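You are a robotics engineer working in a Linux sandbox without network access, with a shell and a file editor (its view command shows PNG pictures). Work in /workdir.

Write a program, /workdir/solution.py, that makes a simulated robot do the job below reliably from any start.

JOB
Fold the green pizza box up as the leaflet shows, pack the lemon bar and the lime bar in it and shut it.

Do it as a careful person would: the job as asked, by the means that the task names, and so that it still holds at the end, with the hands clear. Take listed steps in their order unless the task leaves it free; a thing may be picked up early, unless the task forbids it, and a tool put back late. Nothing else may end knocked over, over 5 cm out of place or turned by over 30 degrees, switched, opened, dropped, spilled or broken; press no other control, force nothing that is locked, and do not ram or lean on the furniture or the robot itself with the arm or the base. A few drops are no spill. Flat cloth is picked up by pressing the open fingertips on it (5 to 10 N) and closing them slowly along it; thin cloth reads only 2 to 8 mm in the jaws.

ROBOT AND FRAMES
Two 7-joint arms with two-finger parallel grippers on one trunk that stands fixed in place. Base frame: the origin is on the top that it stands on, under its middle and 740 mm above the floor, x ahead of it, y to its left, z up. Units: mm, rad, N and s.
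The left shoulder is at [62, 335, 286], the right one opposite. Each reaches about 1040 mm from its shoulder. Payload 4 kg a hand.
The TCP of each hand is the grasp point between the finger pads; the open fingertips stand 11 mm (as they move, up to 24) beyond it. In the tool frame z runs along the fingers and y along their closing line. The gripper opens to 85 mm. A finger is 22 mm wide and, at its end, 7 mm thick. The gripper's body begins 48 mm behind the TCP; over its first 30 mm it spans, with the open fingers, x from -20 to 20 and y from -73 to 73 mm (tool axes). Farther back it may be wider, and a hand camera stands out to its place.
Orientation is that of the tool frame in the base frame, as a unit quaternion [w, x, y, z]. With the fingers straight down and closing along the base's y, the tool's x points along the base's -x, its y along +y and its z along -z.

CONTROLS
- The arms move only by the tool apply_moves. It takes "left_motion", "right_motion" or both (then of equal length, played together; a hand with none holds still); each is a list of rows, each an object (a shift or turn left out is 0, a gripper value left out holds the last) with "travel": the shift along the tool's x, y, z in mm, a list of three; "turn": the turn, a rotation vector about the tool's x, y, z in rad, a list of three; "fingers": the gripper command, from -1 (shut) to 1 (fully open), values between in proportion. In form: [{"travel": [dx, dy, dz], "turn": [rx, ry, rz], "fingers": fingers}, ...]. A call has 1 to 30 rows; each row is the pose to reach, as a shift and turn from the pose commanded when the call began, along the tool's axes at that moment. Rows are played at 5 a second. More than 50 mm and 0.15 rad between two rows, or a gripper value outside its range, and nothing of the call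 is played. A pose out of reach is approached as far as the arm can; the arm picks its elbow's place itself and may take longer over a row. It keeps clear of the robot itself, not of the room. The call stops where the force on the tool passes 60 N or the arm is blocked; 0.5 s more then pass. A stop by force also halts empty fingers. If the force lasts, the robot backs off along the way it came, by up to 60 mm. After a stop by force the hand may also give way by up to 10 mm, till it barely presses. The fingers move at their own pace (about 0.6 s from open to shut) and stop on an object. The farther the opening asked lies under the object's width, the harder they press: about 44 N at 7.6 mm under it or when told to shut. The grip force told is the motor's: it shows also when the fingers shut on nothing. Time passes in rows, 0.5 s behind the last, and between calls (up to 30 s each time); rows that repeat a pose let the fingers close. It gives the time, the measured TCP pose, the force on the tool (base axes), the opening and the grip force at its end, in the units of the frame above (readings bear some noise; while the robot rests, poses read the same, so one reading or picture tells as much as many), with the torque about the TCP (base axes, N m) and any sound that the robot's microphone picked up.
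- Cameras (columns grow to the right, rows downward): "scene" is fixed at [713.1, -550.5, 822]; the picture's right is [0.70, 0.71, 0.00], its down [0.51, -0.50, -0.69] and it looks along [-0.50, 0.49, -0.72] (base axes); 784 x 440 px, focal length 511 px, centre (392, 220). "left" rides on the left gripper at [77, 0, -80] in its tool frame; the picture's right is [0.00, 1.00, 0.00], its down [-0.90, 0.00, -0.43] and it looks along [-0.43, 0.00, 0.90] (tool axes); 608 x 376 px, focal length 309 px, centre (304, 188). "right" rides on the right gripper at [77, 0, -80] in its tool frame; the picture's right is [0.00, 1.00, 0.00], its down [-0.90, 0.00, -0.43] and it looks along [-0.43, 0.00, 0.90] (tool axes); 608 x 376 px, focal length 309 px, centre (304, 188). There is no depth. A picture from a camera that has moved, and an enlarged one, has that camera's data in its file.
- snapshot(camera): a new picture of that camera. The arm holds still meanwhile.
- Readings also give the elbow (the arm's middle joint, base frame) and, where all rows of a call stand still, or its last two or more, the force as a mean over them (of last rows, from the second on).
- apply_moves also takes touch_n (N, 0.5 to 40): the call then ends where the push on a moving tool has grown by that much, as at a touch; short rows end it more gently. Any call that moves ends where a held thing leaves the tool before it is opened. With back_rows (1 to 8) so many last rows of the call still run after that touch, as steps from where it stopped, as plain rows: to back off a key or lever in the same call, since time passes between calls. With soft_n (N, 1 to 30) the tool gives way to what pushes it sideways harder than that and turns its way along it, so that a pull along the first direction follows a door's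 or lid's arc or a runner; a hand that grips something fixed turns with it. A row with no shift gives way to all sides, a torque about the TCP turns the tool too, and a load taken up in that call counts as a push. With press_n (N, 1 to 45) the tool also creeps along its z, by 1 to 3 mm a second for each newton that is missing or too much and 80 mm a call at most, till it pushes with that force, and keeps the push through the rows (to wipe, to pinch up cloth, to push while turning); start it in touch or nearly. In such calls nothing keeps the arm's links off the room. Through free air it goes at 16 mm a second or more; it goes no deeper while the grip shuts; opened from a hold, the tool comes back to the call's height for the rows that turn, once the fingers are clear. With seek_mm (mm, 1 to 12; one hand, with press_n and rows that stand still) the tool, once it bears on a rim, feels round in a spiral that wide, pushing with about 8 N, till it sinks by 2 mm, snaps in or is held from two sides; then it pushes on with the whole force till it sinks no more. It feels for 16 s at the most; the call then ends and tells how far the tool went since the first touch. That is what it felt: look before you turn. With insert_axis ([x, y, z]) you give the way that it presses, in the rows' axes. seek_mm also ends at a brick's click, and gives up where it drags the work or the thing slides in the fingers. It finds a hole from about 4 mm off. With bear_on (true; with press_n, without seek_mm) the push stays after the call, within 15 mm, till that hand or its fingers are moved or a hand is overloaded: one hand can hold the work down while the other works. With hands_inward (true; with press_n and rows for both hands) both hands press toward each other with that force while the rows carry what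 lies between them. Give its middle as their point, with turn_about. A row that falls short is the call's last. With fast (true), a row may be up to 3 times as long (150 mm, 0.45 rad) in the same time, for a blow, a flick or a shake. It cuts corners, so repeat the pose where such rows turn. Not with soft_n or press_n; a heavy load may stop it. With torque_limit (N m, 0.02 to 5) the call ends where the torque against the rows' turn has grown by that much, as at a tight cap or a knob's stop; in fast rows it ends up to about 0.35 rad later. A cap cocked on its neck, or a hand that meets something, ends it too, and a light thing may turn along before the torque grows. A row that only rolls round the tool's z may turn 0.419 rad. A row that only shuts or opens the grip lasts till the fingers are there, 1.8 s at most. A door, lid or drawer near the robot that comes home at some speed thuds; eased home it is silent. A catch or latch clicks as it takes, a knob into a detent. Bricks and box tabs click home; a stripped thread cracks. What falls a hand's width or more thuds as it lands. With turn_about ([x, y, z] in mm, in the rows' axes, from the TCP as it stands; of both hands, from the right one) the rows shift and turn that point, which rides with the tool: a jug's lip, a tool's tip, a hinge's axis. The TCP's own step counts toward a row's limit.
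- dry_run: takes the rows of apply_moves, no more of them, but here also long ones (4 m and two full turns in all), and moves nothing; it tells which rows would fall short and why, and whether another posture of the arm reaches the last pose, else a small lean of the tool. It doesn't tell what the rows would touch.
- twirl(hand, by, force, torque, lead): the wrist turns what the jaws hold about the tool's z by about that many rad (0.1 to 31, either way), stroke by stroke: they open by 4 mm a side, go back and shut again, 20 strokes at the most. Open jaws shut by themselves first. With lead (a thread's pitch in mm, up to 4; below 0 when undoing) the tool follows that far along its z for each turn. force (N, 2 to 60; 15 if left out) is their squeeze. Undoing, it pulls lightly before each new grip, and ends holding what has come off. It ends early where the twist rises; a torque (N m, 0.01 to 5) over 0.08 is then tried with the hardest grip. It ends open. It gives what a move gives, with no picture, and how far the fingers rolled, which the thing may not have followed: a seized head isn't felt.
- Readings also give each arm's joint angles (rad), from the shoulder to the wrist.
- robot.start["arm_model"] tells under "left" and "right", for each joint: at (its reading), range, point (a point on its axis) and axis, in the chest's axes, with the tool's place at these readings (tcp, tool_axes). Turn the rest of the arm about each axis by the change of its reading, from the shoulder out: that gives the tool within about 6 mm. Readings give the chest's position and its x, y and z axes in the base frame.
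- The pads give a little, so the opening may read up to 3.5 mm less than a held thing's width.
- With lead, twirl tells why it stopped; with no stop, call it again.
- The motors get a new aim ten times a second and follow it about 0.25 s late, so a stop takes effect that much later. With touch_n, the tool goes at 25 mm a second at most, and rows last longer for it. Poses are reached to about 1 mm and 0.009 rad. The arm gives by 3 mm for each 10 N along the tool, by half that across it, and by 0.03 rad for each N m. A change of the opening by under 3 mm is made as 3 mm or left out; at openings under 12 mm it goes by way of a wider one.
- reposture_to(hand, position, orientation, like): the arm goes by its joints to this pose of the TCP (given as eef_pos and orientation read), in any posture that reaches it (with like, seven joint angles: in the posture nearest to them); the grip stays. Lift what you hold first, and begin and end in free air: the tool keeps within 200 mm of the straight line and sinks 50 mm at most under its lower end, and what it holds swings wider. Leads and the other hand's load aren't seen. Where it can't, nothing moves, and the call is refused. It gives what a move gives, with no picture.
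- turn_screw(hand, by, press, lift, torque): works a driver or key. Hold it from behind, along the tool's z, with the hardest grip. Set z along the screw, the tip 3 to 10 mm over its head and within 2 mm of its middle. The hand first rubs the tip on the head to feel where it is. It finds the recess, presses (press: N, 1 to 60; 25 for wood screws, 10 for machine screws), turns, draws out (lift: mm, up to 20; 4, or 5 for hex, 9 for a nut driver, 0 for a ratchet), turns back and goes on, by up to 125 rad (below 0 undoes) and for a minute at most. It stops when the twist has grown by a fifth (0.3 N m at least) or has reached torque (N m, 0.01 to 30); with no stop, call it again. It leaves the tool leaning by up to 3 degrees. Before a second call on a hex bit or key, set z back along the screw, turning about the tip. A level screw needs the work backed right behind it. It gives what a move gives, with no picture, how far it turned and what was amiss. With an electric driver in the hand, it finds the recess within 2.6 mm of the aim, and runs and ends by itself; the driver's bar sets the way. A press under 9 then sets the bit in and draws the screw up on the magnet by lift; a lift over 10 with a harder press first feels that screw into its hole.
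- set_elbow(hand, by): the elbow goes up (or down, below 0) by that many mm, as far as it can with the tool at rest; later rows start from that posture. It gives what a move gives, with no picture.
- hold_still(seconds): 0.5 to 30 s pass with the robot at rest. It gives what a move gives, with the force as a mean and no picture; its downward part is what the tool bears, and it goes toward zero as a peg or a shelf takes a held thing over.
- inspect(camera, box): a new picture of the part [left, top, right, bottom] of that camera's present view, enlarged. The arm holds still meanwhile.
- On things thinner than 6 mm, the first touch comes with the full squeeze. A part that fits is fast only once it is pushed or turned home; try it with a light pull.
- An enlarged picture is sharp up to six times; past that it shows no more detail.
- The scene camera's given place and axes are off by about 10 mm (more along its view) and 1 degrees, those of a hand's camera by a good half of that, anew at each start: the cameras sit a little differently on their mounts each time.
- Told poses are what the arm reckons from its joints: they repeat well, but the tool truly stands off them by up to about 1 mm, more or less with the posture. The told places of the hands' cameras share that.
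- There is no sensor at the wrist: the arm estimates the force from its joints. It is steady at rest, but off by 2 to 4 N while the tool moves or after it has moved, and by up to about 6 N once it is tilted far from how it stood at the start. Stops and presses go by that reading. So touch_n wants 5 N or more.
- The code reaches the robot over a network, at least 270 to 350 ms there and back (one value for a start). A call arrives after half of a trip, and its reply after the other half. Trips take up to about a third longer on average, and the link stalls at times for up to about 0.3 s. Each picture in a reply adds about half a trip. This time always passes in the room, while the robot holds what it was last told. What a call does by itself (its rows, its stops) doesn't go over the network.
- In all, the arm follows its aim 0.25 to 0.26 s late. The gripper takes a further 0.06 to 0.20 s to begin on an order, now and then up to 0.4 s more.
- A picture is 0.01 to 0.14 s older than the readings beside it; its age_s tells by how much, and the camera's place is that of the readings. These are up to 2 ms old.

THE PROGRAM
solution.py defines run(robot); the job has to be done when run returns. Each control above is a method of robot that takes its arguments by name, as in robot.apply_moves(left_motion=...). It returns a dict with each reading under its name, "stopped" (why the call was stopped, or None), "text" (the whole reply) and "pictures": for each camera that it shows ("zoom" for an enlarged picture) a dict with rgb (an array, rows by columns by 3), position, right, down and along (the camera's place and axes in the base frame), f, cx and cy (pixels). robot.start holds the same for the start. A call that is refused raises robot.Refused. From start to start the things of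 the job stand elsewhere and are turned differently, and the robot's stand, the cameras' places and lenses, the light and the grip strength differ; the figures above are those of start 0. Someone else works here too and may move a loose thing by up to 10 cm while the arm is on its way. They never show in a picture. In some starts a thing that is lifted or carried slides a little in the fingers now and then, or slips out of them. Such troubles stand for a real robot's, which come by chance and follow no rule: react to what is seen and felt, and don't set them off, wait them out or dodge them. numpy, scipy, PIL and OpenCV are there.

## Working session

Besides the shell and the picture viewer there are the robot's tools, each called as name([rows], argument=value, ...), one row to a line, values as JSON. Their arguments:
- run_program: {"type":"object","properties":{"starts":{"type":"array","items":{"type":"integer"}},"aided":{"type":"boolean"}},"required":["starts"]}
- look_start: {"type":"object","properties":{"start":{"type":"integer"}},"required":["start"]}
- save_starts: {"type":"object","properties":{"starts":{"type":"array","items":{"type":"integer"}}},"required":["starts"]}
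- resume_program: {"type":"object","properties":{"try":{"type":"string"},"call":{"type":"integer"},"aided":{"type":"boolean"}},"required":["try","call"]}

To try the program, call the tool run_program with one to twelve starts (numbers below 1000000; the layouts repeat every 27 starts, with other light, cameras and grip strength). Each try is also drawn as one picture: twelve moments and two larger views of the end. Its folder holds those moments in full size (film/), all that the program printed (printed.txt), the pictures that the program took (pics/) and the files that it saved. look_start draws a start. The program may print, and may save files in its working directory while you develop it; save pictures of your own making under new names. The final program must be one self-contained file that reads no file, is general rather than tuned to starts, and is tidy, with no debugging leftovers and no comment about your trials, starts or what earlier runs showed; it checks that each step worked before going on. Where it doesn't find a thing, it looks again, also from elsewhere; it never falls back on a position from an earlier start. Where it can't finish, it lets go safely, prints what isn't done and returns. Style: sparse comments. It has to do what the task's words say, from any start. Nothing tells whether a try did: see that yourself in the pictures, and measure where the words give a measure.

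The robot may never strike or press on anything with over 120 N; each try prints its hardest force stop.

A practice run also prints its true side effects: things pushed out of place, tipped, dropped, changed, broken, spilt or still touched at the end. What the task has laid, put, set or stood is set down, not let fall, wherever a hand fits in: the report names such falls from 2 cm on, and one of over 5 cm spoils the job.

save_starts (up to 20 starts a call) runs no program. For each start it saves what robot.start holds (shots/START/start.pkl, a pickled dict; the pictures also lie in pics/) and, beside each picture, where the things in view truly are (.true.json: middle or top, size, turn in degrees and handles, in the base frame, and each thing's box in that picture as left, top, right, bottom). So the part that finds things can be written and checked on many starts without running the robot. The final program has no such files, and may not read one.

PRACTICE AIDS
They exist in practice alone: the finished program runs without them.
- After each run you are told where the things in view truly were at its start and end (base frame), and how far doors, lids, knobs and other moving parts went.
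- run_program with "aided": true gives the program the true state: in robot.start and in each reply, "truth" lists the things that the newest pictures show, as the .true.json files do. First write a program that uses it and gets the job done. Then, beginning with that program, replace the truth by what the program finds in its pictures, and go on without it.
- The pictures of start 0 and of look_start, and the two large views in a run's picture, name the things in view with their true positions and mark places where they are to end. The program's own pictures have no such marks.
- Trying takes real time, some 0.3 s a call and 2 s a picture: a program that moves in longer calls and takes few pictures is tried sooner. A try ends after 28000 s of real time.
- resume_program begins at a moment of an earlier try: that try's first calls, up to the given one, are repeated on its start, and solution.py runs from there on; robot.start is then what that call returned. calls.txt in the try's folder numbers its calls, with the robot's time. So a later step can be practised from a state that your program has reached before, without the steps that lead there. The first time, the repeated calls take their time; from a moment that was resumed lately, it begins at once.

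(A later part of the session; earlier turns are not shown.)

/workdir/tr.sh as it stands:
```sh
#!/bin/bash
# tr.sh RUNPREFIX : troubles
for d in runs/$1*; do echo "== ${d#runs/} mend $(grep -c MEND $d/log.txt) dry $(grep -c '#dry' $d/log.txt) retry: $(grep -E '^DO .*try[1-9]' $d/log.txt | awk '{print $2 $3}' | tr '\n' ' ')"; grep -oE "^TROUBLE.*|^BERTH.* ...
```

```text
truly, parts that move: green pizza box right side turns from 90 (shut) to 0 (open) degrees: -0 at the start, -0 to 157.9 on the way, 91.4 at the end; green pizza box right front ear turns from 90 (shut) to 0 (open) degrees: -0 at the start, -67.2 to 157.1 on the way, 89.6 at the end; green pizza box right back ear turns from 90 (shut) to 0 (open) degrees: 0 at the start, -68.6 to 160.6 on the way, 91.2 at the end; green pizza box front wall turns from 90 (shut) to 0 (open) degrees: -0 at the start, -0.2 to 90.2 on the way, 89.6 at the end; green pizza box wall top turns from 90 (shut) to 0 (open) degrees: -0 at the start, -0.1 to 81.5 on the way, 75.7 at the end; green pizza box inner wall turns from 90 (shut) to 0 (open) degrees: 0 at the start, 0 to 113.5 on the way, 103.2 at the end; green pizza box back wall turns from 90 (shut) to 0 (open) degrees: -0 at the start, -3.1 to 40.2 on the way, 36.1 at the end; green pizza box right lid wing turns from 90 (shut) to 0 (open) degrees: 0 at the start, -0.1 to 104.4 on the way, 59.7 at the end
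Stopped: packing the bars does not work
Not done: packing the bars, bringing the lid down, shutting the lid

start 1049: the program ran to its end; ended at 936 s after 500 calls; force stops 0; side effects: none; picture: runs/103_start1049/film.png
truly, at the start (base frame, mm): green pizza box middle [179.0, 78.0, 2.0], turned 36.0 degrees; lemon bar middle [-1.0, -163.0, 10.0], turned 154.0 degrees; green pizza box inside top [178.0, 79.0, 3.0], turned 36.0 degrees; lime bar middle [140.0, -189.0, 10.0], turned 177.0 degrees; leaflet middle [477.0, 81.0, 133.0], turned -91.0 degrees; green pizza box right front ear middle [324.0, 49.0, 2.0], turned to -0.0 degrees (shut 90.0, open 0.0); green pizza box inner wall middle [275.0, -56.0, 2.0], turned to 0.0 degrees (shut 90.0, open 0.0); green pizza box wall top middle [258.0, -33.0, 2.0], turned to -0.0 degrees (shut 90.0, open 0.0); green pizza box front wall middle [241.0, -10.0, 2.0], turned to -0.0 degrees (shut 90.0, open 0.0); green pizza box right side middle [262.0, 137.0, 2.0], turned to -0.0 degrees (shut 90.0, open 0.0); loaf tin middle [495.0, -280.0, 35.0], turned -84.0 degrees; green pizza box left front ear middle [158.0, -69.0, 2.0], turned to -0.0 degrees (shut 90.0, open 0.0); green pizza box right back ear middle [200.0, 224.0, 2.0], turned to 0.0 degrees (shut 90.0, open 0.0); green pizza box left side middle [96.0, 18.0, 2.0], turned to -0.0 degrees (shut 90.0, open 0.0); green pizza box back wall middle [117.0, 165.0, 2.0], turned to -0.0 degrees (shut 90.0, open 0.0); green pizza box left back ear middle [34.0, 105.0, 2.0], turned to 0.0 degrees (shut 90.0, open 0.0)
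truly, at the end (base frame, mm): green pizza box middle [228.0, -32.0, 2.0], turned 0.0 degrees; green pizza box inside top [228.0, -30.0, 3.0], turned 0.0 degrees; green pizza box left lid wing middle [155.0, -31.0, 31.0], turned to 88.0 degrees (shut 90.0, open 0.0); green pizza box left side middle [152.0, -33.0, 27.0], turned to 90.1 degrees (shut 90.0, open 0.0); green pizza box lid middle [228.0, -28.0, 50.0], turned to 91.0 degrees (shut 90.0, open 0.0); green pizza box wall top middle [228.0, -111.0, 53.0], turned to 80.0 degrees (shut 90.0, open 0.0); green pizza box lid flap middle [228.0, -99.0, 28.0], turned to 101.0 degrees (shut 90.0, open 0.0); green pizza box inner wall middle [228.0, -107.0, 29.0], turned to 99.1 degrees (shut 90.0, open 0.0); green pizza box back wall middle [228.0, 49.0, 27.0], turned to 90.5 degrees (shut 90.0, open 0.0); green pizza box front wall middle [228.0, -114.0, 27.0], turned to 89.5 degrees (shut 90.0, open 0.0); green pizza box right lid wing middle [301.0, -30.0, 31.0], turned to 87.9 degrees (shut 90.0, open 0.0); green pizza box right side middle [305.0, -32.0, 27.0], turned to 89.8 degrees (shut 90.0, open 0.0); leaflet middle [477.0, 81.0, 133.0], turned -91.0 degrees; loaf tin middle [495.0, -280.0, 35.0], turned -84.0 degrees
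truly, parts that move: green pizza box right front ear turns from 90 (shut) to 0 (open) degrees: -0 at the start, -71.4 to 157.4 on the way, 89.6 at the end; green pizza box inner wall turns from 90 (shut) to 0 (open) degrees: 0 at the start, 0 to 111.7 on the way, 99.1 at the end; green pizza box wall top turns from 90 (shut) to 0 (open) degrees: -0 at the start, -0.1 to 80.4 on the way, 80 at the end; green pizza box front wall turns from 90 (shut) to 0 (open) degrees: -0 at the start, -0.2 to 90.5 on the way, 89.5 at the end; green pizza box right side turns from 90 (shut) to 0 (open) degrees: -0 at the start, -0.1 to 158.7 on the way, 89.8 at the end; green pizza box left front ear turns from 90 (shut) to 0 (open) degrees: -0 at the start, -68.4 to 158.4 on the way, 89.6 at the end; green pizza box right back ear turns from 90 (shut) to 0 (open) degrees: 0 at the start, -71.3 to 164.8 on the way, 94.1 at the end; green pizza box left side turns from 90 (shut) to 0 (open) degrees: -0 at the start, -0.1 to 157.8 on the way, 90.1 at the end
The box is folded, holds both bars and is shut.

start 1033: the program ran to its end; ended at 895 s after 486 calls; force stops 0; side effects: none; picture: runs/103_start1033/film.png
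truly, at the start (base frame, mm): green pizza box middle [101.0, -161.0, 2.0], turned -172.0 degrees; lemon bar middle [104.0, 98.0, 10.0], turned 91.0 degrees; green pizza box inside top [101.0, -163.0, 3.0], turned -172.0 degrees; lime bar middle [70.0, 198.0, 10.0], turned 117.0 degrees; green pizza box left front ear middle [188.0, -41.0, 2.0], turned to -0.0 degrees (shut 90.0, open 0.0); green pizza box left side middle [202.0, -148.0, 2.0], turned to -0.0 degrees (shut 90.0, open 0.0); green pizza box left back ear middle [216.0, -254.0, 2.0], turned to 0.0 degrees (shut 90.0, open 0.0); green pizza box front wall middle [87.0, -55.0, 2.0], turned to -0.0 degrees (shut 90.0, open 0.0); green pizza box wall top middle [83.0, -26.0, 2.0], turned to -0.0 degrees (shut 90.0, open 0.0); green pizza box inner wall middle [79.0, 2.0, 2.0], turned to 0.0 degrees (shut 90.0, open 0.0); green pizza box left lid wing middle [220.0, -360.0, 2.0], turned to 0.0 degrees (shut 90.0, open 0.0); green pizza box back wall middle [115.0, -268.0, 2.0], turned to -0.0 degrees (shut 90.0, open 0.0)
truly, at the end (base frame, mm): green pizza box middle [163.0, 75.0, 2.0], turned -168.0 degrees; green pizza box inside top [163.0, 73.0, 3.0], turned -168.0 degrees; green pizza box lid middle [164.0, 71.0, 50.0], turned to 91.5 degrees (shut 90.0, open 0.0); green pizza box back wall middle [180.0, -4.0, 27.0], turned to 90.5 degrees (shut 90.0, open 0.0); green pizza box right lid wing middle [92.0, 57.0, 30.0], turned to 87.9 degrees (shut 90.0, open 0.0); green pizza box left lid wing middle [234.0, 89.0, 30.0], turned to 88.0 degrees (shut 90.0, open 0.0); green pizza box wall top middle [146.0, 152.0, 53.0], turned to 79.6 degrees (shut 90.0, open 0.0); green pizza box right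 side middle [88.0, 59.0, 27.0], turned to 89.8 degrees (shut 90.0, open 0.0); green pizza box left side middle [238.0, 92.0, 27.0], turned to 89.8 degrees (shut 90.0, open 0.0); green pizza box lid flap middle [148.0, 141.0, 27.0], turned to 100.0 degrees (shut 90.0, open 0.0); green pizza box inner wall middle [147.0, 148.0, 29.0], turned to 99.4 degrees (shut 90.0, open 0.0); green pizza box front wall middle [145.0, 155.0, 27.0], turned to 89.5 degrees (shut 90.0, open 0.0); green pizza box right front ear middle [100.0, 141.0, 27.0], turned to 89.6 degrees (shut 90.0, open 0.0)
truly, parts that move: green pizza box left front ear turns from 90 (shut) to 0 (open) degrees: -0 at the start, -70.4 to 158.8 on the way, 89.6 at the end; green pizza box left side turns from 90 (shut) to 0 (open) degrees: -0 at the start, -0.1 to 158.4 on the way, 89.8 at the end; green pizza box left back ear turns from 90 (shut) to 0 (open) degrees: 0 at the start, -70.4 to 161.1 on the way, 92.1 at the end; green pizza box front wall turns from 90 (shut) to 0 (open) degrees: -0 at the start, -0 to 90.5 on the way, 89.5 at the end; green pizza box wall top turns from 90 (shut) to 0 (open) degrees: -0 at the start, -0 to 81.2 on the way, 79.6 at the end; green pizza box inner wall turns from 90 (shut) to 0 (open) degrees: 0 at the start, 0 to 112 on the way, 99.4 at the end; green pizza box left lid wing turns from 90 (shut) to 0 (open) degrees: 0 at the start, -0.1 to 105 on the way, 88 at the end; green pizza box back wall turns from 90 (shut) to 0 (open) degrees: -0 at the start, -4.8 to 90.5 on the way, 90.5 at the end
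The box is folded, holds both bars and is shut.

start 1088: the program ran to its end; ended at 813 s after 405 calls; force stops 0; side effects: none; picture: runs/103_start1088/film.png
truly, at the start (base frame, mm): green pizza box middle [216.0, -129.0, 2.0], turned -177.0 degrees; lemon bar middle [168.0, 221.0, 10.0], turned 142.0 degrees; green pizza box inside top [216.0, -131.0, 3.0], turned -177.0 degrees; lime bar middle [8.0, 149.0, 10.0], turned -79.0 degrees; green pizza box left side middle [318.0, -124.0, 2.0], turned to -0.0 degrees (shut 90.0, open 0.0); green pizza box left back ear middle [323.0, -231.0, 2.0], turned to 0.0 degrees (shut 90.0, open 0.0); green pizza box left front ear middle [313.0, -17.0, 2.0], turned to -0.0 degrees (shut 90.0, open 0.0); green pizza box left lid wing middle [317.0, -337.0, 2.0], turned to 0.0 degrees (shut 90.0, open 0.0); green pizza box back wall middle [221.0, -236.0, 2.0], turned to -0.0 degrees (shut 90.0, open 0.0); green pizza box inner wall middle [208.0, 36.0, 2.0], turned to 0.0 degrees (shut 90.0, open 0.0); green pizza box front wall middle [211.0, -22.0, 2.0], turned to -0.0 degrees (shut 90.0, open 0.0); green pizza box wall top middle [210.0, 7.0, 2.0], turned to -0.0 degrees (shut 90.0, open 0.0); green pizza box lid middle [226.0, -338.0, 2.0], turned to 0.0 degrees (shut 90.0, open 0.0)
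truly, at the end (base frame, mm): green pizza box inside top [263.0, 69.0, 3.0], turned 178.0 degrees; green pizza box lid middle [263.0, 66.0, 50.0], turned to 91.4 degrees (shut 90.0, open 0.0); green pizza box wall top middle [267.0, 149.0, 53.0], turned to 79.0 degrees (shut 90.0, open 0.0); green pizza box left lid wing middle [336.0, 66.0, 30.0], turned to 88.1 degrees (shut 90.0, open 0.0); green pizza box left side middle [339.0, 68.0, 27.0], turned to 91.1 degrees (shut 90.0, open 0.0); green pizza box back wall middle [260.0, -10.0, 27.0], turned to 90.5 degrees (shut 90.0, open 0.0); green pizza box lid flap middle [266.0, 138.0, 27.0], turned to 101.1 degrees (shut 90.0, open 0.0); green pizza box inner wall middle [266.0, 146.0, 29.0], turned to 100.0 degrees (shut 90.0, open 0.0); green pizza box front wall middle [267.0, 153.0, 27.0], turned to 89.6 degrees (shut 90.0, open 0.0); green pizza box right lid wing middle [191.0, 72.0, 30.0], turned to 87.9 degrees (shut 90.0, open 0.0); green pizza box right side middle [187.0, 74.0, 27.0], turned to 89.4 degrees (shut 90.0, open 0.0)
truly, parts that move: green pizza box left side turns from 90 (shut) to 0 (open) degrees: -0 at the start, -0.1 to 159.1 on the way, 91.1 at the end; green pizza box left back ear turns from 90 (shut) to 0 (open) degrees: 0 at the start, -72.6 to 155.3 on the way, 90 at the end; green pizza box left front ear turns from 90 (shut) to 0 (open) degrees: -0 at the start, -72.7 to 158.5 on the way, 89.6 at the end; green pizza box left lid wing turns from 90 (shut) to 0 (open) degrees: 0 at the start, -0.1 to 108 on the way, 88.1 at the end; green pizza box back wall turns from 90 (shut) to 0 (open) degrees: -0 at the start, -3.2 to 90.5 on the way, 90.5 at the end; green pizza box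 inner wall turns from 90 (shut) to 0 (open) degrees: 0 at the start, 0 to 106.4 on the way, 100 at the end; green pizza box front wall turns from 90 (shut) to 0 (open) degrees: -0 at the start, -0.1 to 90 on the way, 89.6 at the end; green pizza box wall top turns from 90 (shut) to 0 (open) degrees: -0 at the start, -0.1 to 80.8 on the way, 79 at the end
The box is folded, holds both bars and is shut.

start 1014: the program ran to its end; ended at 814 s after 418 calls; force stops 0; side effects: none; picture: runs/103_start1014/film.png
truly, at the start (base frame, mm): green pizza box middle [217.0, 118.0, 2.0], turned 17.0 degrees; lemon bar middle [22.0, -172.0, 10.0], turned -178.0 degrees; green pizza box inside top [216.0, 120.0, 3.0], turned 17.0 degrees; lime bar middle [317.0, -205.0, 10.0], turned 129.0 degrees; leaflet middle [467.0, 216.0, 133.0], turned -87.0 degrees; loaf tin middle [495.0, -280.0, 35.0], turned -84.0 degrees; green pizza box right side middle [315.0, 148.0, 2.0], turned to -0.0 degrees (shut 90.0, open 0.0); green pizza box right back ear middle [284.0, 250.0, 2.0], turned to 0.0 degrees (shut 90.0, open 0.0); green pizza box right front ear middle [346.0, 45.0, 2.0], turned to -0.0 degrees (shut 90.0, open 0.0); pot of basil middle [495.0, 600.0, 125.0], turned -70.0 degrees; green pizza box inner wall middle [264.0, -39.0, 2.0], turned to 0.0 degrees (shut 90.0, open 0.0); green pizza box right lid wing middle [243.0, 348.0, 2.0], turned to 0.0 degrees (shut 90.0, open 0.0); green pizza box wall top middle [256.0, -12.0, 2.0], turned to -0.0 degrees (shut 90.0, open 0.0)
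truly, at the end (base frame, mm): green pizza box inside top [167.0, -118.0, 3.0], turned -12.0 degrees; green pizza box lid middle [168.0, -115.0, 49.0], turned to 91.8 degrees (shut 90.0, open 0.0); green pizza box back wall middle [183.0, -40.0, 27.0], turned to 90.5 degrees (shut 90.0, open 0.0); green pizza box left lid wing middle [96.0, -102.0, 30.0], turned to 88.0 degrees (shut 90.0, open 0.0); green pizza box right lid wing middle [238.0, -132.0, 30.0], turned to 88.0 degrees (shut 90.0, open 0.0); green pizza box left side middle [92.0, -104.0, 27.0], turned to 89.9 degrees (shut 90.0, open 0.0); green pizza box right side middle [242.0, -135.0, 27.0], turned to 89.9 degrees (shut 90.0, open 0.0); green pizza box wall top middle [151.0, -196.0, 53.0], turned to 80.0 degrees (shut 90.0, open 0.0); green pizza box inner wall middle [151.0, -193.0, 29.0], turned to 99.1 degrees (shut 90.0, open 0.0); green pizza box front wall middle [150.0, -199.0, 27.0], turned to 89.5 degrees (shut 90.0, open 0.0); loaf tin middle [495.0, -280.0, 35.0], turned -84.0 degrees; leaflet middle [467.0, 216.0, 133.0], turned -87.0 degrees
truly, parts that move: green pizza box right side turns from 90 (shut) to 0 (open) degrees: -0 at the start, -0.1 to 158.9 on the way, 89.9 at the end; green pizza box right back ear turns from 90 (shut) to 0 (open) degrees: 0 at the start, -71.8 to 162.2 on the way, 92.6 at the end; green pizza box right front ear turns from 90 (shut) to 0 (open) degrees: -0 at the start, -71.9 to 161.3 on the way, 89.6 at the end; green pizza box inner wall turns from 90 (shut) to 0 (open) degrees: 0 at the start, 0 to 113.7 on the way, 99.1 at the end; green pizza box right lid wing turns from 90 (shut) to 0 (open) degrees: 0 at the start, -0.1 to 104.1 on the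 way, 88 at the end; green pizza box wall top turns from 90 (shut) to 0 (open) degrees: -0 at the start, -0.1 to 81 on the way, 80 at the end; green pizza box left front ear turns from 90 (shut) to 0 (open) degrees: -0 at the start, -68.1 to 156 on the way, 89.6 at the end; green pizza box front wall turns from 90 (shut) to 0 (open) degrees: -0 at the start, -0.1 to 90.5 on the way, 89.5 at the end
The box is folded, holds both bars and is shut.

start 1001: the program ran to its end; ended at 815 s after 425 calls; force stops 0; side effects: none; picture: runs/103_start1001/film.png
truly, at the start (base frame, mm): green pizza box middle [166.0, 53.0, 2.0], turned -17.0 degrees; lemon bar middle [26.0, -195.0, 10.0], turned 34.0 degrees; green pizza box inside top [166.0, 55.0, 3.0], turned -17.0 degrees; lime bar middle [173.0, -292.0, 10.0], turned -170.0 degrees; leaflet middle [440.0, 133.0, 133.0], turned -93.0 degrees; loaf tin middle [495.0, -280.0, 35.0], turned -84.0 degrees; green pizza box right side middle [264.0, 24.0, 2.0], turned to -0.0 degrees (shut 90.0, open 0.0); green pizza box right back ear middle [294.0, 126.0, 2.0], turned to 0.0 degrees (shut 90.0, open 0.0)
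truly, at the end (base frame, mm): green pizza box inside top [211.0, -94.0, 3.0], turned -1.0 degrees; green pizza box lid middle [211.0, -91.0, 50.0], turned to 91.5 degrees (shut 90.0, open 0.0); green pizza box back wall middle [213.0, -14.0, 27.0], turned to 90.4 degrees (shut 90.0, open 0.0); green pizza box left lid wing middle [139.0, -92.0, 30.0], turned to 88.0 degrees (shut 90.0, open 0.0); green pizza box left side middle [135.0, -94.0, 27.0], turned to 89.9 degrees (shut 90.0, open 0.0); green pizza box wall top middle [210.0, -174.0, 53.0], turned to 79.6 degrees (shut 90.0, open 0.0); green pizza box right lid wing middle [284.0, -95.0, 30.0], turned to 88.0 degrees (shut 90.0, open 0.0); green pizza box right side middle [288.0, -97.0, 27.0], turned to 89.8 degrees (shut 90.0, open 0.0); green pizza box lid flap middle [210.0, -163.0, 27.0], turned to 100.9 degrees (shut 90.0, open 0.0); green pizza box inner wall middle [210.0, -170.0, 29.0], turned to 99.5 degrees (shut 90.0, open 0.0); green pizza box front wall middle [210.0, -177.0, 27.0], turned to 89.5 degrees (shut 90.0, open 0.0); leaflet middle [440.0, 133.0, 133.0], turned -93.0 degrees; loaf tin middle [495.0, -280.0, 35.0], turned -84.0 degrees
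truly, parts that move: green pizza box right side turns from 90 (shut) to 0 (open) degrees: -0 at the start, -0.1 to 157.5 on the way, 89.8 at the end; green pizza box right back ear turns from 90 (shut) to 0 (open) degrees: 0 at the start, -67.4 to 161.3 on the way, 92.1 at the end; green pizza box back wall turns from 90 (shut) to 0 (open) degrees: -0 at the start, -3.2 to 90.5 on the way, 90.4 at the end; green pizza box left back ear turns from 90 (shut) to 0 (open) degrees: 0 at the start, -68.1 to 156.5 on the way, 90 at the end; green pizza box lid turns from 90 (shut) to 0 (open) degrees: 0 at the start, -0.7 to 91.5 on the way, 91.5 at the end; green pizza box left lid wing turns from 90 (shut) to 0 (open) degrees: 0 at the start, -0.1 to 103.2 on the way, 88 at the end; green pizza box left side turns from 90 (shut) to 0 (open) degrees: -0 at the start, -0.1 to 157.7 on the way, 89.9 at the end; green pizza box right lid wing turns from 90 (shut) to 0 (open) degrees: 0 at the start, -0.1 to 99.8 on the way, 88 at the end
The box is folded, holds both bars and is shut.
```

```bash
cd /workdir && ./tr.sh 103 170 | head -80; grep -nE "^(DO|DRAG|CARRY|TROUBLE|STANDBACK|ROOM|PLAN|SEE|BERTH)" runs/103_start1109/log.txt | tail -50 | cut -c1-220
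```

```text
== 103_start1001 mend 10 dry 0 retry: 
== 103_start1014 mend 9 dry 0 retry: 
== 103_start1022 mend 17 dry 8 retry: 
      1 BERTH 25
      1 BERTH 50
      1 BERTH 75
      1 TROUBLE the arms are in each other's way @fly<bring<approach<do<h
      1 TROUBLE stopped in row 2 (left hand): the held thing left the tool; the commanded pose is now the measured one @must<carry<h<park<<genexpr>
== 103_start1033 mend 13 dry 0 retry: 
== 103_start1042 mend 16 dry 0 retry: 
      1 TROUBLE stopped in row 1 (left hand): the held thing left the tool; the commanded pose is now the measured one @must<carry<h<park<make_room
== 103_start1049 mend 28 dry 26 retry: 
      1 TROUBLE it found no way there; nothing moved @_answer<call<call<reposture<bring
      1 BERTH 25
      1 BERTH 50
      1 BERTH 75
      1 TROUBLE the arms are in each other's way @fly<bring<approach<do<h
      1 BERTH 25
      1 BERTH 50
      1 BERTH 75
      1 TROUBLE the arms are in each other's way @fly<bring<approach<do<h
      1 BERTH 25
      1 BERTH 50
      1 BERTH 75
== 103_start1069 mend 19 dry 0 retry: Folds- 
      1 TROUBLE there is no clear way for the hands @search<search<fly<bring<approach
== 103_start1088 mend 11 dry 0 retry: 
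== 103_start1099 mend 13 dry 0 retry: 
== 103_start1109 mend 15 dry 0 retry: 
      1 TROUBLE stopped in row 2 (left hand): the held thing left the tool; the commanded pose is now the measured one @must<carry<h<park<<genexpr>
      2 TROUBLE stopped in row 2 (left hand): the held thing left the tool; the commanded pose is now the measured one @must<carry<h<pack<advance
      9 TROUBLE no hand can take a bar to the box @pack<advance<work
      1 TROUBLE packing the bars does not work @pack<advance<work
== 103_start1111 mend 18 dry 0 retry: 
== 103_start147 mend 14 dry 0 retry: LiftFronttry1 PressLidtry1 
152:SEE Ear e-- e--=88 err([-0.4 -0.3 -0. ]) 
153:DO LiftFront try0 box(196 1 12) right:(91 -177 25) h0 l(0 -8) left:(0 -10 27) h0 l(0 0)
168:SEE LiftFront front=19 err([ 0.6  0.5 -0.5]) 
169:DO Roll try0 box(197 1 12) right:(23 -208 40) h90 l(8 0) left:(37 170 29) h0 l(18 0)
185:STANDBACK False {'lemon'}
188:SEE Roll front=91 err([-0.3 -1.6 -0.2]) 
189:DO Lock try0 box(198 -3 12) left:(-40 -76 74) h0 l(0 0)
201:SEE Lock  err([ 0.5 -0.2 -0.1]) rim:-6 inner:+6
202:DO Fold w+ try0 box(198 -1 12) left:(131 191 25) h180 l(0 -10) right:(-43 212 29) h45 l(-7 -7)
221:SEE Fold w+ w+=60 err([-1.4 -0.5  0.2]) rim:-6 inner:+6
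222:DRAG left (0 -78 43) h0 l(0 0) (193 -1 11)->(195 -110 0) n13
235:DO Fold w- try0 box(195 -109 0) right:(-131 223 24) h180 l(0 0) left:(43 218 29) h45 l(7 7)
254:SEE Fold w- w-=59 err([-0.1  0.8  0.2]) 
255:DO Fold flap try0 box(197 -109 0) left:(39 344 25) h90 l(10 0) right:(-3 172 28) h-45 l(-7 -7)
275:SEE Fold flap flap=102 err([-0.3  0.   0.1]) 
276:DO RaiseBack try0 box(197 -110 0) left:(22 319 50) h90 l(16 12) right:(42 -78 43) h0 l(10 0)
291:STANDBACK False set()
296:SEE RaiseBack back=40 err([ 1.2 -0.4 -0.2]) 
297:CARRY lime left 5/0 (171 -294 -81)->(220 -300 210)
312:TROUBLE stopped in row 2 (left hand): the held thing left the tool; the commanded pose is now the measured one @must<carry<h<park<<genexpr>
323:CARRY lime left 3/1 (175 -293 98)->(220 -280 180)
342:CARRY lime left 0/0 (220 -280 -1)->(198 -66 0)
363:TROUBLE stopped in row 2 (left hand): the held thing left the tool; the commanded pose is now the measured one @must<carry<h<pack<advance
371:CARRY lime left 2/1 (220 -278 180)->(200 -65 180)
390:TROUBLE stopped in row 2 (left hand): the held thing left the tool; the commanded pose is now the measured one @must<carry<h<pack<advance
398:CARRY lime left 1/0 (218 -279 180)->(199 -66 0)
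418:TROUBLE no hand can take a bar to the box @pack<advance<work
421:DRAG left (0 -78 43) h0 l(0 0) (199 -110 0)->(180 -66 0) n7
434:TROUBLE no hand can take a bar to the box @pack<advance<work
437:DRAG left (0 -78 43) h0 l(0 0) (181 -65 0)->(150 -110 -12) n9
450:TROUBLE no hand can take a bar to the box @pack<advance<work
453:DRAG left (0 -78 43) h0 l(0 0) (151 -110 -12)->(180 0 12) n15
465:STANDBACK False set()
469:TROUBLE no hand can take a bar to the box @pack<advance<work
472:DRAG left (0 -78 43) h0 l(0 0) (179 -1 12)->(180 44 24) n7
483:TROUBLE no hand can take a bar to the box @pack<advance<work
486:DRAG left (0 -78 43) h0 l(0 0) (179 45 24)->(225 -44 12) n13
489:STANDBACK False set()
501:TROUBLE no hand can take a bar to the box @pack<advance<work
504:DRAG left (0 -78 43) h0 l(0 0) (227 -45 12)->(240 -88 12) n5
515:DRAG left (0 -78 43) h0 l(0 0) (240 -88 12)->(240 -88 12) n3
526:DRAG left (0 -78 43) h0 l(0 0) (240 -87 12)->(240 -88 12) n3
537:TROUBLE no hand can take a bar to the box @pack<advance<work
540:DRAG left (0 -78 43) h0 l(0 0) (240 -88 12)->(225 -154 0) n9
543:STANDBACK False set()
558:TROUBLE no hand can take a bar to the box @pack<advance<work
561:DRAG left (0 -78 43) h0 l(0 0) (226 -155 0)->(180 -154 0) n5
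572:TROUBLE no hand can take a bar to the box @pack<advance<work
575:DRAG left (0 -78 43) h0 l(0 0) (180 -154 0)->(195 -198 0) n5
588:TROUBLE packing the bars does not work @pack<advance<work
```

View /workdir/runs/103_start1109/film.png

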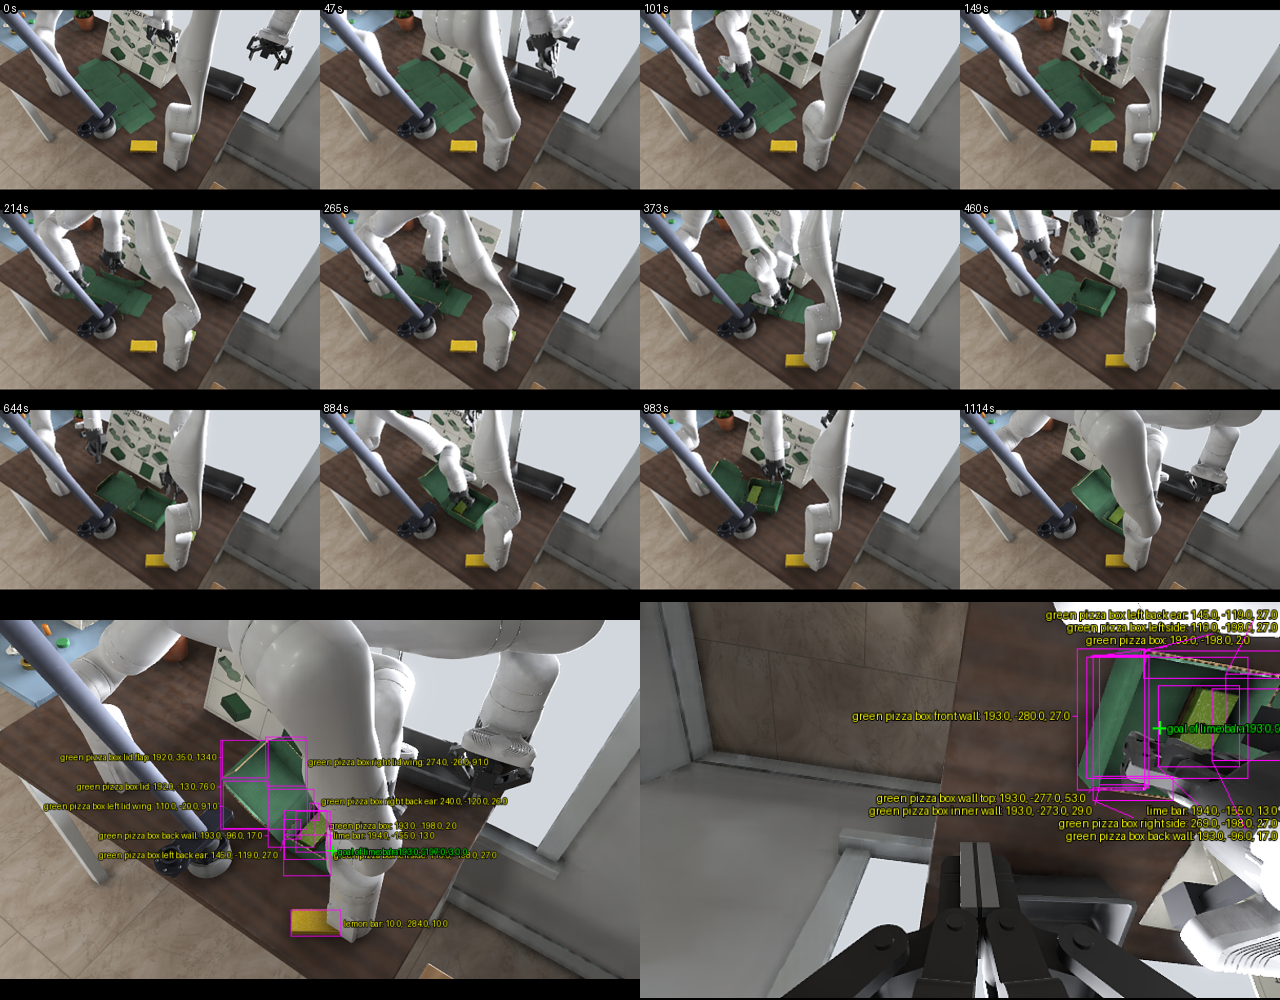

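```bash
cd /workdir && cat src/g_job.py
```

```text
# ---------------------------------------------------------------- the job

BARS = ("lemon", "lime")
SURVEYS = ([((140, 180, 500), 180), ((400, 150, 520), -90), ((330, 200, 460), 0), ((250, 430, 480), 90)],
           [((200, 600, 500), 90), ((370, 400, 500), 0), ((370, 130, 520), 0), ((230, 150, 560), -90)])
FAR_OFF = np.full((1, 3), 1e4)
HALF_TURNS = np.array([[0, 0, 0], [0, 0, 180.0]])


def overhead(point, heading):
    """Poses with the left camera over the point and the right one opposite."""
    return {h: lens_at(np.multiply(point, [1, SIDE[h], 1]), heading * SIDE[h]) for h in HANDS}


def low_points(shapes, ways, spots):
    """Where the box and the hands come down to a bar's height."""
    points = [box_points(shape, 20) for shape in shapes]
    for way in ways:
        centres, radii = balls_of(between(way.poses, 20))
        low = centres[..., 2] - radii < BAR[2] + 8
        points += [centres[low] + np.outer((low * radii)[low], [*toward(a, 1), 0]) for a in range(0, 360, 90)]
    points = np.vstack(points)
    return place_all(points[points[:, 2] < 45] * [1, 1, 0], np.array(spots)).reshape(-1, 3)


class Job:
    """left: the steps still to do; bars: the spots of those not yet packed; unchecked: the step to be looked at."""

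    def __init__(self, robot):
        self.arms, self.mounts, self.order = Arms(robot), Mounts(), stages()
        self.left, self.tries = frozenset(itertools.chain(*self.order)), collections.Counter()
        self.spot, self.angles, self.bars, self.packed, self.sought = None, {}, {}, [], set()
        self.pilot, self.unchecked, self.roles, self.cut_off = None, None, {}, []
        self.tints, self.held, self.slipped = {h: [] for h in HANDS}, None, False

    def work(self):
        self.survey()
        for _ in range(130):
            try:
                if self.unchecked:
                    self.review()
                if not self.left:
                    return
                self.advance()
            except (Trouble, self.arms.robot.Refused) as trouble:
                self.recover(trouble)

    def recover(self, trouble):
        self.tries["mishaps"] += 1
        if self.tries["mishaps"] > 40 or isinstance(trouble, DeadEnd):
            raise trouble
        self.shun(1)
        self.unchecked = self.unchecked or Step()

    def shun(self, cost):
        for hand, way in self.roles.items():
            self.room.shunned[hand, id(way.at)] += cost * (1 + self.room.shunned[hand, id(way.at)])

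    def review(self):
        step = self.unchecked
        self.let_go()
        self.look(step)
        if step.done(self.angles):
            self.left -= {step}
        else:
            self.shun(0.4)
            if self.tries[step] == 2:
                self.plan.ruled_out.append((step, self.spot))
            if step.falls_back(self.angles):
                self.left |= set(next(before for before, stage in zip(self.order, self.order[1:]) if step in stage))
        for slot, name in itertools.product([s for s in self.left if isinstance(s, Pack)], list(self.bars)):
            if name in self.bars and slot.holds(self.spot, self.bars[name]) and self.angles.get("back", 0) > 25:
                self.packed.append(unplace(place(bar_points(8), self.bars.pop(name)), self.spot))
                self.left -= {slot}
        self.unchecked, self.roles = None, {}

    def advance(self):
        """Does the best next thing; margins are cut only where nothing else is left."""
        for self.room.leeway in LEEWAYS:
            for _, step, station, roles in self.plan.choices(self.left, self.spot, self.bars.values(), self.walls()):
                try:
                    if station is None:
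                        return self.pack(step) if isinstance(step, Pack) else self.do(step, roles)
                    drag = self.find_drag(station)
                    if drag:
                        return self.drag(*drag)
                except NoRoom:
                    self.plan.ruled_out.append((step, self.spot if station is None else station))
                    raise
        raise DeadEnd("the hands can't get at the box for " + self.plan.pending(self.left)[0].name)

    # ---- looking

    def shoot(self, hands=HANDS):
        balls, views = robot_balls(self.arms.last, {h: self.arms.pose(h) for h in HANDS}), []
        for h in hands:
            picture = self.arms.robot.snapshot(camera=h)["pictures"][h]
            if self.arms.pose(h).w < 4 and len(self.tints[h]) < 4:
                self.tints[h].append(colour_cast(picture))
            tint = np.mean(self.tints[h] or [np.ones(3)], 0)
            views.append(View(picture, h, self.mounts.errors[HANDS.index(h)], tint, balls))
        return views

    def survey(self):
        views = self.tour()
        self.map_room(views)
        far = self.room.table[1, 0] - 80
        if far > 400:
            # What stands on the far part of the table is only seen as slim as it is from right above.
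            with contextlib.suppress(Trouble):
                self.pilot.bring(overhead((min(far, 530), 200, 475), -90))
                self.map_room(views + self.shoot())
        self.plan = Plan(self.room, self.spot, self.order)
        self.plan.reckon(self.bars.values())

    def tour(self):
        """Takes pictures from above till the flat box and both bars are found."""
        arms, views, tops = self.arms, [], {}
        for h, q in arms.aim.items():
            ups = [q.opened(0).raised(d) for d in range(0, max(1, int(410 - q.p[2])), 10)]
            tops[h] = [ups[0]] + [u for u in ups if arm_shape(h, u.p, u.R @ yaw(180))[3] > 20][-1:]
        with contextlib.suppress(Trouble):
            arms.must(tops, 45)
        for stops in SURVEYS * 2:
            for poses in itertools.starmap(overhead, stops):
                with contextlib.suppress(Trouble):
                    if views:
                        arms.must({h: sweep(h, arms.aim[h], poses[h]) for h in HANDS}, 45)
                    else:
                        for h in sorted(HANDS, key=lambda h: SIDE[h] * arms.aim[h].p[1]):
                            arms.reposture(h, poses[h])
                views = views[-10:] + self.shoot()
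            if self.make_out(views):
                return views
        raise DeadEnd("the flat box and both bars were not found")

    def make_out(self, views):
        spot = find_blank(views)
        if spot is None:
            return False
        fit = fit_box(views, self.mounts, spot, {}, reaches=(12, 12, 8, 5, 3, 2))
        self.spot = np.r_[fit.spot[:2], wrap(fit.spot[2] - 90) + 90]
        self.bars = {name: find_bar(views, name, (self.spot, {})) for name in BARS}
        if fit.share < 0.5 or any(bar is None for bar in self.bars.values()):
            return False
        self.mounts.learn(fit)
        return True

    def map_room(self, views):
        self.room = Room(views, self.spot, list(self.bars.values()))
        self.pilot = Pilot(self.arms, self.room)
        self.note_things()

    def note_things(self, without=None, shapes=()):
        box = np.vstack([box_points(shape, 8) for shape in shapes or [self.angles]] + self.packed)
        bars = [place(bar_points(8), spot) for name, spot in self.bars.items() if name != without]
        self.pilot.things = cKDTree(np.vstack([place(box, self.spot), *bars]))

    def stand_back(self, sight, elsewhere):
        goals = {}
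        for hand in sorted(HANDS, key=lambda h: -SIDE[h] * sight[:, 1].mean()):
            goals[hand] = self.pilot.perch(hand, sight, list(goals.values()), elsewhere)
        self.pilot.bring(goals)

    def look(self, step=Step()):
        """Finds the box and the bars again, from elsewhere if need be; after a step also the hinges that it bent."""
        guesses = [{**self.angles, **outcome} for outcome in (step.result, *step.relapses) if outcome] + [self.angles]
        self.note_things(shapes=guesses)
        for attempt in range(step.seen_from_afar, 5):
            if attempt:
                self.stand_back(place(box_points(guesses[0], 50), self.spot), attempt > 1)
            views = self.shoot()
            fit = study(views, self.mounts, self.spot, guesses, step.watch)
            if attempt and fit.share < 0.5:
                spot = search_box(views, self.spot, guesses[0])
                fit = study(views, self.mounts, spot, guesses, step.watch if attempt < 3 else HINGES)
            if fit.share > 0.5 and fit.doubt < 4 and all(fit.blur[name] < 4 for name in step.watch):
                break
        if fit.share < 0.35 or fit.doubt > 6:
            raise Trouble("the box can't be made out")
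        if fit.share > 0.6:
            self.mounts.learn(fit)
        self.spot, self.angles = fit.spot, fit.angles
        self.note_things()
        self.find_bars(views)

    def find_bars(self, views):
        box = self.spot, self.angles
        for attempt in range(5):
            for name, old in self.bars.items():
                spot = find_bar(views, name, box, old if attempt < 3 else None)
                if spot is None:
                    if max(in_sight(v, place(bar_points(12), old), *box).mean() for v in views) > 0.9:
                        self.sought.add(name)
                elif name in self.sought or norm(spot[:2] - old[:2]) > 22:
                    self.bars[name] = np.r_[spot[:2], old[2] + wrap(spot[2] - old[2], 180)]
                    self.sought.discard(name)
            if not self.sought:
                self.plan.reckon(self.bars.values())
                return self.note_things()
            self.stand_back(place(bar_points(40) * [2, 4, 1], self.bars[min(self.sought)]), attempt > 0)
            views = self.shoot()
        raise DeadEnd(f"the {min(self.sought)} bar is not to be found lying flat")

    def confirm_box(self):
        fit = fit_box(self.shoot(), self.mounts, self.spot, self.angles, reaches=(10, 6, 3))
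        if self.tries[self.unchecked] < 3 and (fit.share < 0.3 or fit.doubt < 4 and moved(fit.spot, self.spot) > 9):
            raise Trouble("the box has been moved")

    # ---- folding and shifting

    def approach(self, roles, spot, busy):
        """Hovers for the ways, which are given at spot; tells whether everything still lies as it did."""
        self.roles, before = roles, [self.spot, *self.bars.values()]
        goals = {h: way.poses[0].placed(spot) for h, way in roles.items()}
        sight = place(box_points(self.angles, 60), self.spot)
        for hand in [h for h in HANDS if h not in roles]:
            goals[hand] = self.pilot.perch(hand, sight, [*goals.values(), *busy])
        self.pilot.bring(goals)
        self.look()
        if max(map(moved, before, [self.spot, *self.bars.values()])) > 10:
            return False
        if any(norm(self.arms.aim[h].p - q.p) > 10 for h, q in goals.items()):
            self.pilot.bring(goals)
        return True

    def do(self, step, roles):
        if self.tries[step] > 6:
            raise DeadEnd(step.name + " does not work")
        if self.make_room(low_points(step.shapes, roles.values(), [self.spot])):
            return
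        if self.approach(roles, self.spot, [q.placed(self.spot) for way in roles.values() for q in way.poses]):
            if not self.arms.reaches({h: [q.placed(self.spot) for q in way.poses] for h, way in roles.items()}):
                raise Trouble("a pose would be out of reach")
            self.unchecked = step
            self.tries[step] += 1
            hands = [Hand(self.arms, h, way, self.spot, self.confirm_box) for h, way in roles.items()]
            step.perform(self.angles, (self.tries[step] - 1) % 4, *hands)

    def walls(self):
        if self.angles.get("lid", 0) > 20:
            return []
        front = ["front"] if self.angles.get("front", 0) > 80 else []
        return front + [side for side in SIDES if abs(self.angles.get(side, 0) - 90) < 9 and not self.packed]

    def find_drag(self, station):
        """Hand, way and the box's spots on a clear course to the station, or None."""
        options, box = [], cKDTree(box_points(self.angles, 8))
        courses = drag_courses(self.room, self.angles, self.spot, station)
        for (cost, spots), wall, hand in itertools.product(courses, self.walls(), HANDS):
            for way in pinches(wall):
                centres, radii = balls_of(way.poses)
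                rolls = arm_shape(hand, place_all(way.at.p, spots), yaw(spots[:, 2]) @ way.at.R)[2]
                if np.ptp(rolls) < 180 and (box.query(centres[:, 6:])[0] - radii[6:]).min() > 2:
                    options.append((cost + way_cost(self.room, hand, way, spots).max(), hand, way, spots))
        cost, *drag = min(options, key=first, default=[np.inf])
        return drag if cost < np.inf else None

    def drag(self, hand, way, spots):
        grip = way.at.opened(1).raised(1)
        if self.make_room(low_points([self.angles], [way], spots), low_points([self.angles], [], [self.spot])):
            return
        if self.approach({hand: way}, self.spot, [grip.placed(spot) for spot in [*spots[::3], spots[-1]]]):
            self.unchecked = Step()
            Hand(self.arms, hand, way, self.spot, self.confirm_box).pinch()
            spots = spots + np.linspace(self.spot - spots[0], 0, len(spots))
            try:
                self.arms.must({hand: [grip.placed(spot) for spot in spots]}, 20)
            finally:
                self.spot = spots[norm(place_all(grip.p, spots) - self.arms.pose(hand).p).argmin()]

    # ---- the bars

    def make_room(self, points, present=FAR_OFF):
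        """Puts a bar aside that the points come close to, and closer than the present ones; tells whether it did."""
        for name, spot in self.bars.items():
            if bar_gap(points, spot).min() < np.clip(bar_gap(present, spot).min() - 3, 1, 14):
                if not self.park(name, points):
                    raise NoRoom(f"the {name} bar is in the way")
                return True
        return False

    def outlook(self):
        """What the steps to come will sweep, and where the box will lie for each bar that is packed."""
        left, spot, shape, swept, packing = self.left, self.spot, self.angles, [FAR_OFF], []
        while any(isinstance(step, Pack) for step in left):
            choices = self.plan.choices(left, spot, self.bars.values(), left != self.left or bool(self.walls()))
            if not choices:
                break
            _, step, station, roles = choices[0]
            if station is not None:
                swept.append(low_points([shape], [], np.linspace(spot, station, 6)))
                spot = station
            swept.append(low_points(step.shapes, roles.values(), [spot]))
            packing += [(step, spot)] if isinstance(step, Pack) else []
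            left, shape = left - {step}, step.shapes[-1]
        return np.vstack(swept), packing

    def grip_costs(self, spots, floor=0.0):
        """For each hand and each way to hold a bar: the cost for each spot, as it is and turned by half a turn."""
        spots, costs = (spots[:, None] + HALF_TURNS).reshape(-1, 3), {}
        for i, way in enumerate(BAR_GRIPS):
            way = way._replace(poses=[q.raised(floor) for q in way.poses])
            crowding = grip_strain(self.pilot.things, way.poses[1], spots)
            for hand in HANDS:
                costs[hand, i] = (way_cost(self.room, hand, way, spots) + crowding).reshape(-1, 2)
        return costs

    def pick_costs(self, name):
        self.note_things(without=name)
        costs = self.grip_costs(self.bars[name][None], bar_floor(self.bars[name], self.spot))
        return {key: cost[0] for key, cost in costs.items()}

    def slot_costs(self, step, box):
        return {(hand, i): np.array([way_cost(self.room, hand, way, box[None])[0] for way in ways])
                for hand in HANDS for i, ways in enumerate(step.ways)}

    def park(self, name, points, for_packing=False):
        """Sets a bar down clear of the points, at best where it may stay till it is packed; tells whether it could."""
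        swept, packing = self.outlook()
        picks = self.pick_costs(name)
        spots = np.mgrid[-60:500:20, -600:780:20, 0:180:30].reshape(3, -1).T.astype(float)
        spots = spots[self.room.support(spots) > 45]
        outline = place_all(bar_points(25) * [1, 1, 0], spots)
        gap = cKDTree(np.r_[points, self.pilot.things.data]).query(outline, distance_upper_bound=60)[0]
        gap = np.minimum.reduce([gap - 24, self.room.gap(outline) - 16, self.room.support(outline) - 16]).min(1)
        spots, outline, gap = spots[gap > 0], outline[gap > 0], gap[gap > 0]
        puts = self.grip_costs(spots)
        cost = np.interp(cKDTree(swept).query(outline, distance_upper_bound=60)[0].min(1), [20, 45], [4, 0])
        cost += strain(gap, 20) + strain(self.room.gap(spots * [1, 1, 0]), 170)
        cost += norm(spots[:, :2] - self.bars[name][:2]) / 130
        cost += sum(5.0 * (norm(spots[:, :2] - goal) < 160) for goal in self.cut_off)
        for step, box in packing[:1] if for_packing else packing:
            onward = np.min([puts[key].min(1) + slot.min() for key, slot in self.slot_costs(step, box).items()], 0)
            cost += onward if for_packing else np.minimum(onward, 8) / len(packing)
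        totals = {key: cost + picks[key].min() + puts[key].min(1) for key in puts}
        key = min(totals, key=lambda key: totals[key].min(initial=np.inf))
        if totals[key].min(initial=np.inf) < np.inf:
            k = totals[key].argmin()
            self.carry(name, *key, picks[key].argmin(), lambda: spots[k] + HALF_TURNS[puts[key][k].argmin()], 0)
            return True

    def pack(self, step):
        puts, options = self.slot_costs(step, self.spot), []
        for name, spot in self.bars.items():
            order = norm(step.spot(self.spot)[:2] - spot[:2]) / 400
            for key, pick in self.pick_costs(name).items():
                options.append((pick.min() + puts[key].min() + order, name, key, pick.argmin()))
        cost, name, key, k = min(options, key=first)
        self.tries[step] += 1
        if self.tries[step] > 9:
            raise DeadEnd(step.name + " does not work")
        if cost > 12 and any(self.park(bar, low_points(step.shapes, [], [self.spot]), True) for bar in list(self.bars)):
            return
        if cost == np.inf:
            raise NoRoom("no hand can take a bar to the box")
        self.carry(name, *key, k, lambda: step.spot(self.spot) + HALF_TURNS[puts[key].argmin()], CARD)

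    def carry(self, name, hand, i, k, goal, floor):
        """Carries a bar low over the table and sets it down; goal gives the spot."""
        arms, way = self.arms, BAR_GRIPS[i]
        source = lambda: self.bars[name] + HALF_TURNS[k]
        self.note_things()
        self.sought.add(name)
        if not self.approach({hand: way}, source(), [q.placed(spot) for spot in (source(), goal()) for q in way.poses]):
            return
        grip, put = way.at.raised(bar_floor(source(), self.spot)), way.at.raised(floor).placed(goal())
        load, above = (bar_hull(18) - way.at.p) @ way.at.R, put.raised(64 if floor else 18)
        legs = self.route(name, hand, load, grip.raised(18).placed(source()), above)
        self.unchecked = Step()
        self.sought.add(name)
        arms.must({hand: [grip.raised(36).placed(source())]}, 30)
        seen = find_bar(self.shoot([hand]), name, (self.spot, self.angles), source())
        if seen is None and self.tries[name] < 2 or seen is not None and moved(seen, source()) > 12:
            self.tries[name] += 1
            return
        pick = grip.placed(source())
        arms.play({hand: between([arms.aim[hand], pick], 6)}, touch_n=6)
        if arms.aim[hand].p[2] > pick.p[2] + 4 or not arms.squeeze(hand, BAR[1], self.slipped):
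            raise Trouble(f"the {name} bar was missed")
        width, self.slipped = arms.aim[hand].w, False
        self.note_things(without=name)
        self.pilot.load, self.held = {hand: load}, (name, hand, pick.opened(width))
        arms.must({hand: [arms.aim[hand].raised(18)]}, 10, carrying=True)
        if not self.pilot.follow(legs, {hand: above.opened(width)}):
            self.pilot.fly({hand: above.opened(width)}, HANDS)
        self.set_down(put.opened(width))

    def route(self, name, hand, load, start, goal):
        """The legs for carrying a bar, found before it is touched."""
        self.note_things(without=name)
        self.pilot.load = {hand: load}
        try:
            starts = {**self.arms.aim, hand: start.opened(BAR[1])}
            return Flight(self.pilot, starts, {hand: goal.opened(BAR[1])}, HANDS).search()
        except NoWay:
            self.cut_off.append(goal.p[:2])
            raise NoRoom(f"there is no clear way for the {name} bar") from None
        finally:
            self.pilot.load = {}

    def set_down(self, pose):
        arms, (name, hand, _) = self.arms, self.held
        arms.must({hand: [pose.raised(16)]}, 15, carrying=True)
        arms.play({hand: between([arms.aim[hand], pose], 4)}, carrying=True, touch_n=6)
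        self.release()

    def release(self):
        name, hand, _ = self.held
        p, R, _ = self.arms.pose(hand)
        self.bars[name], self.pilot.load = np.r_[p[:2], angle_of(R[1, 1], -R[0, 1])], {}
        self.arms.grip(hand, 54)

    def let_go(self):
        """Sets down what is held, and lifts the hands off the work."""
        arms = self.arms
        if self.pilot and self.pilot.load:
            (_, hand, pick), self.slipped = self.held, True
            with contextlib.suppress(Trouble):
                if arms.holds(hand):
                    self.pilot.bring({hand: pick.raised(18)}, free=[OTHER[hand]])
                    self.set_down(pick)
            if self.pilot.load:
                self.release()
        for h in HANDS:
            if 0 < arms.aim[h].w < 30 or 30 < arms.aim[h].w < 54:
                with contextlib.suppress(Trouble):
                    arms.grip(h, 30 if arms.aim[h].w < 30 else 54)
        for hands in HANDS, HANDS[:1], HANDS[1:]:
            with contextlib.suppress(Trouble):
                arms.rise([h for h in hands if arms.aim[h].p[2] < HOVER - 20], HOVER)


def run(robot):
    job = Job(robot)
    try:
        job.work()
    except (Trouble, robot.Refused) as trouble:
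        print("Stopped:", trouble)
    with contextlib.suppress(Trouble, robot.Refused):
        job.let_go()
    if job.left:
        names = [step.name for step in itertools.chain(*job.order) if step in job.left]
        print("Not done:", ", ".join(dict.fromkeys(names)))
    else:
        print("The box is folded, holds both bars and is shut.")
```

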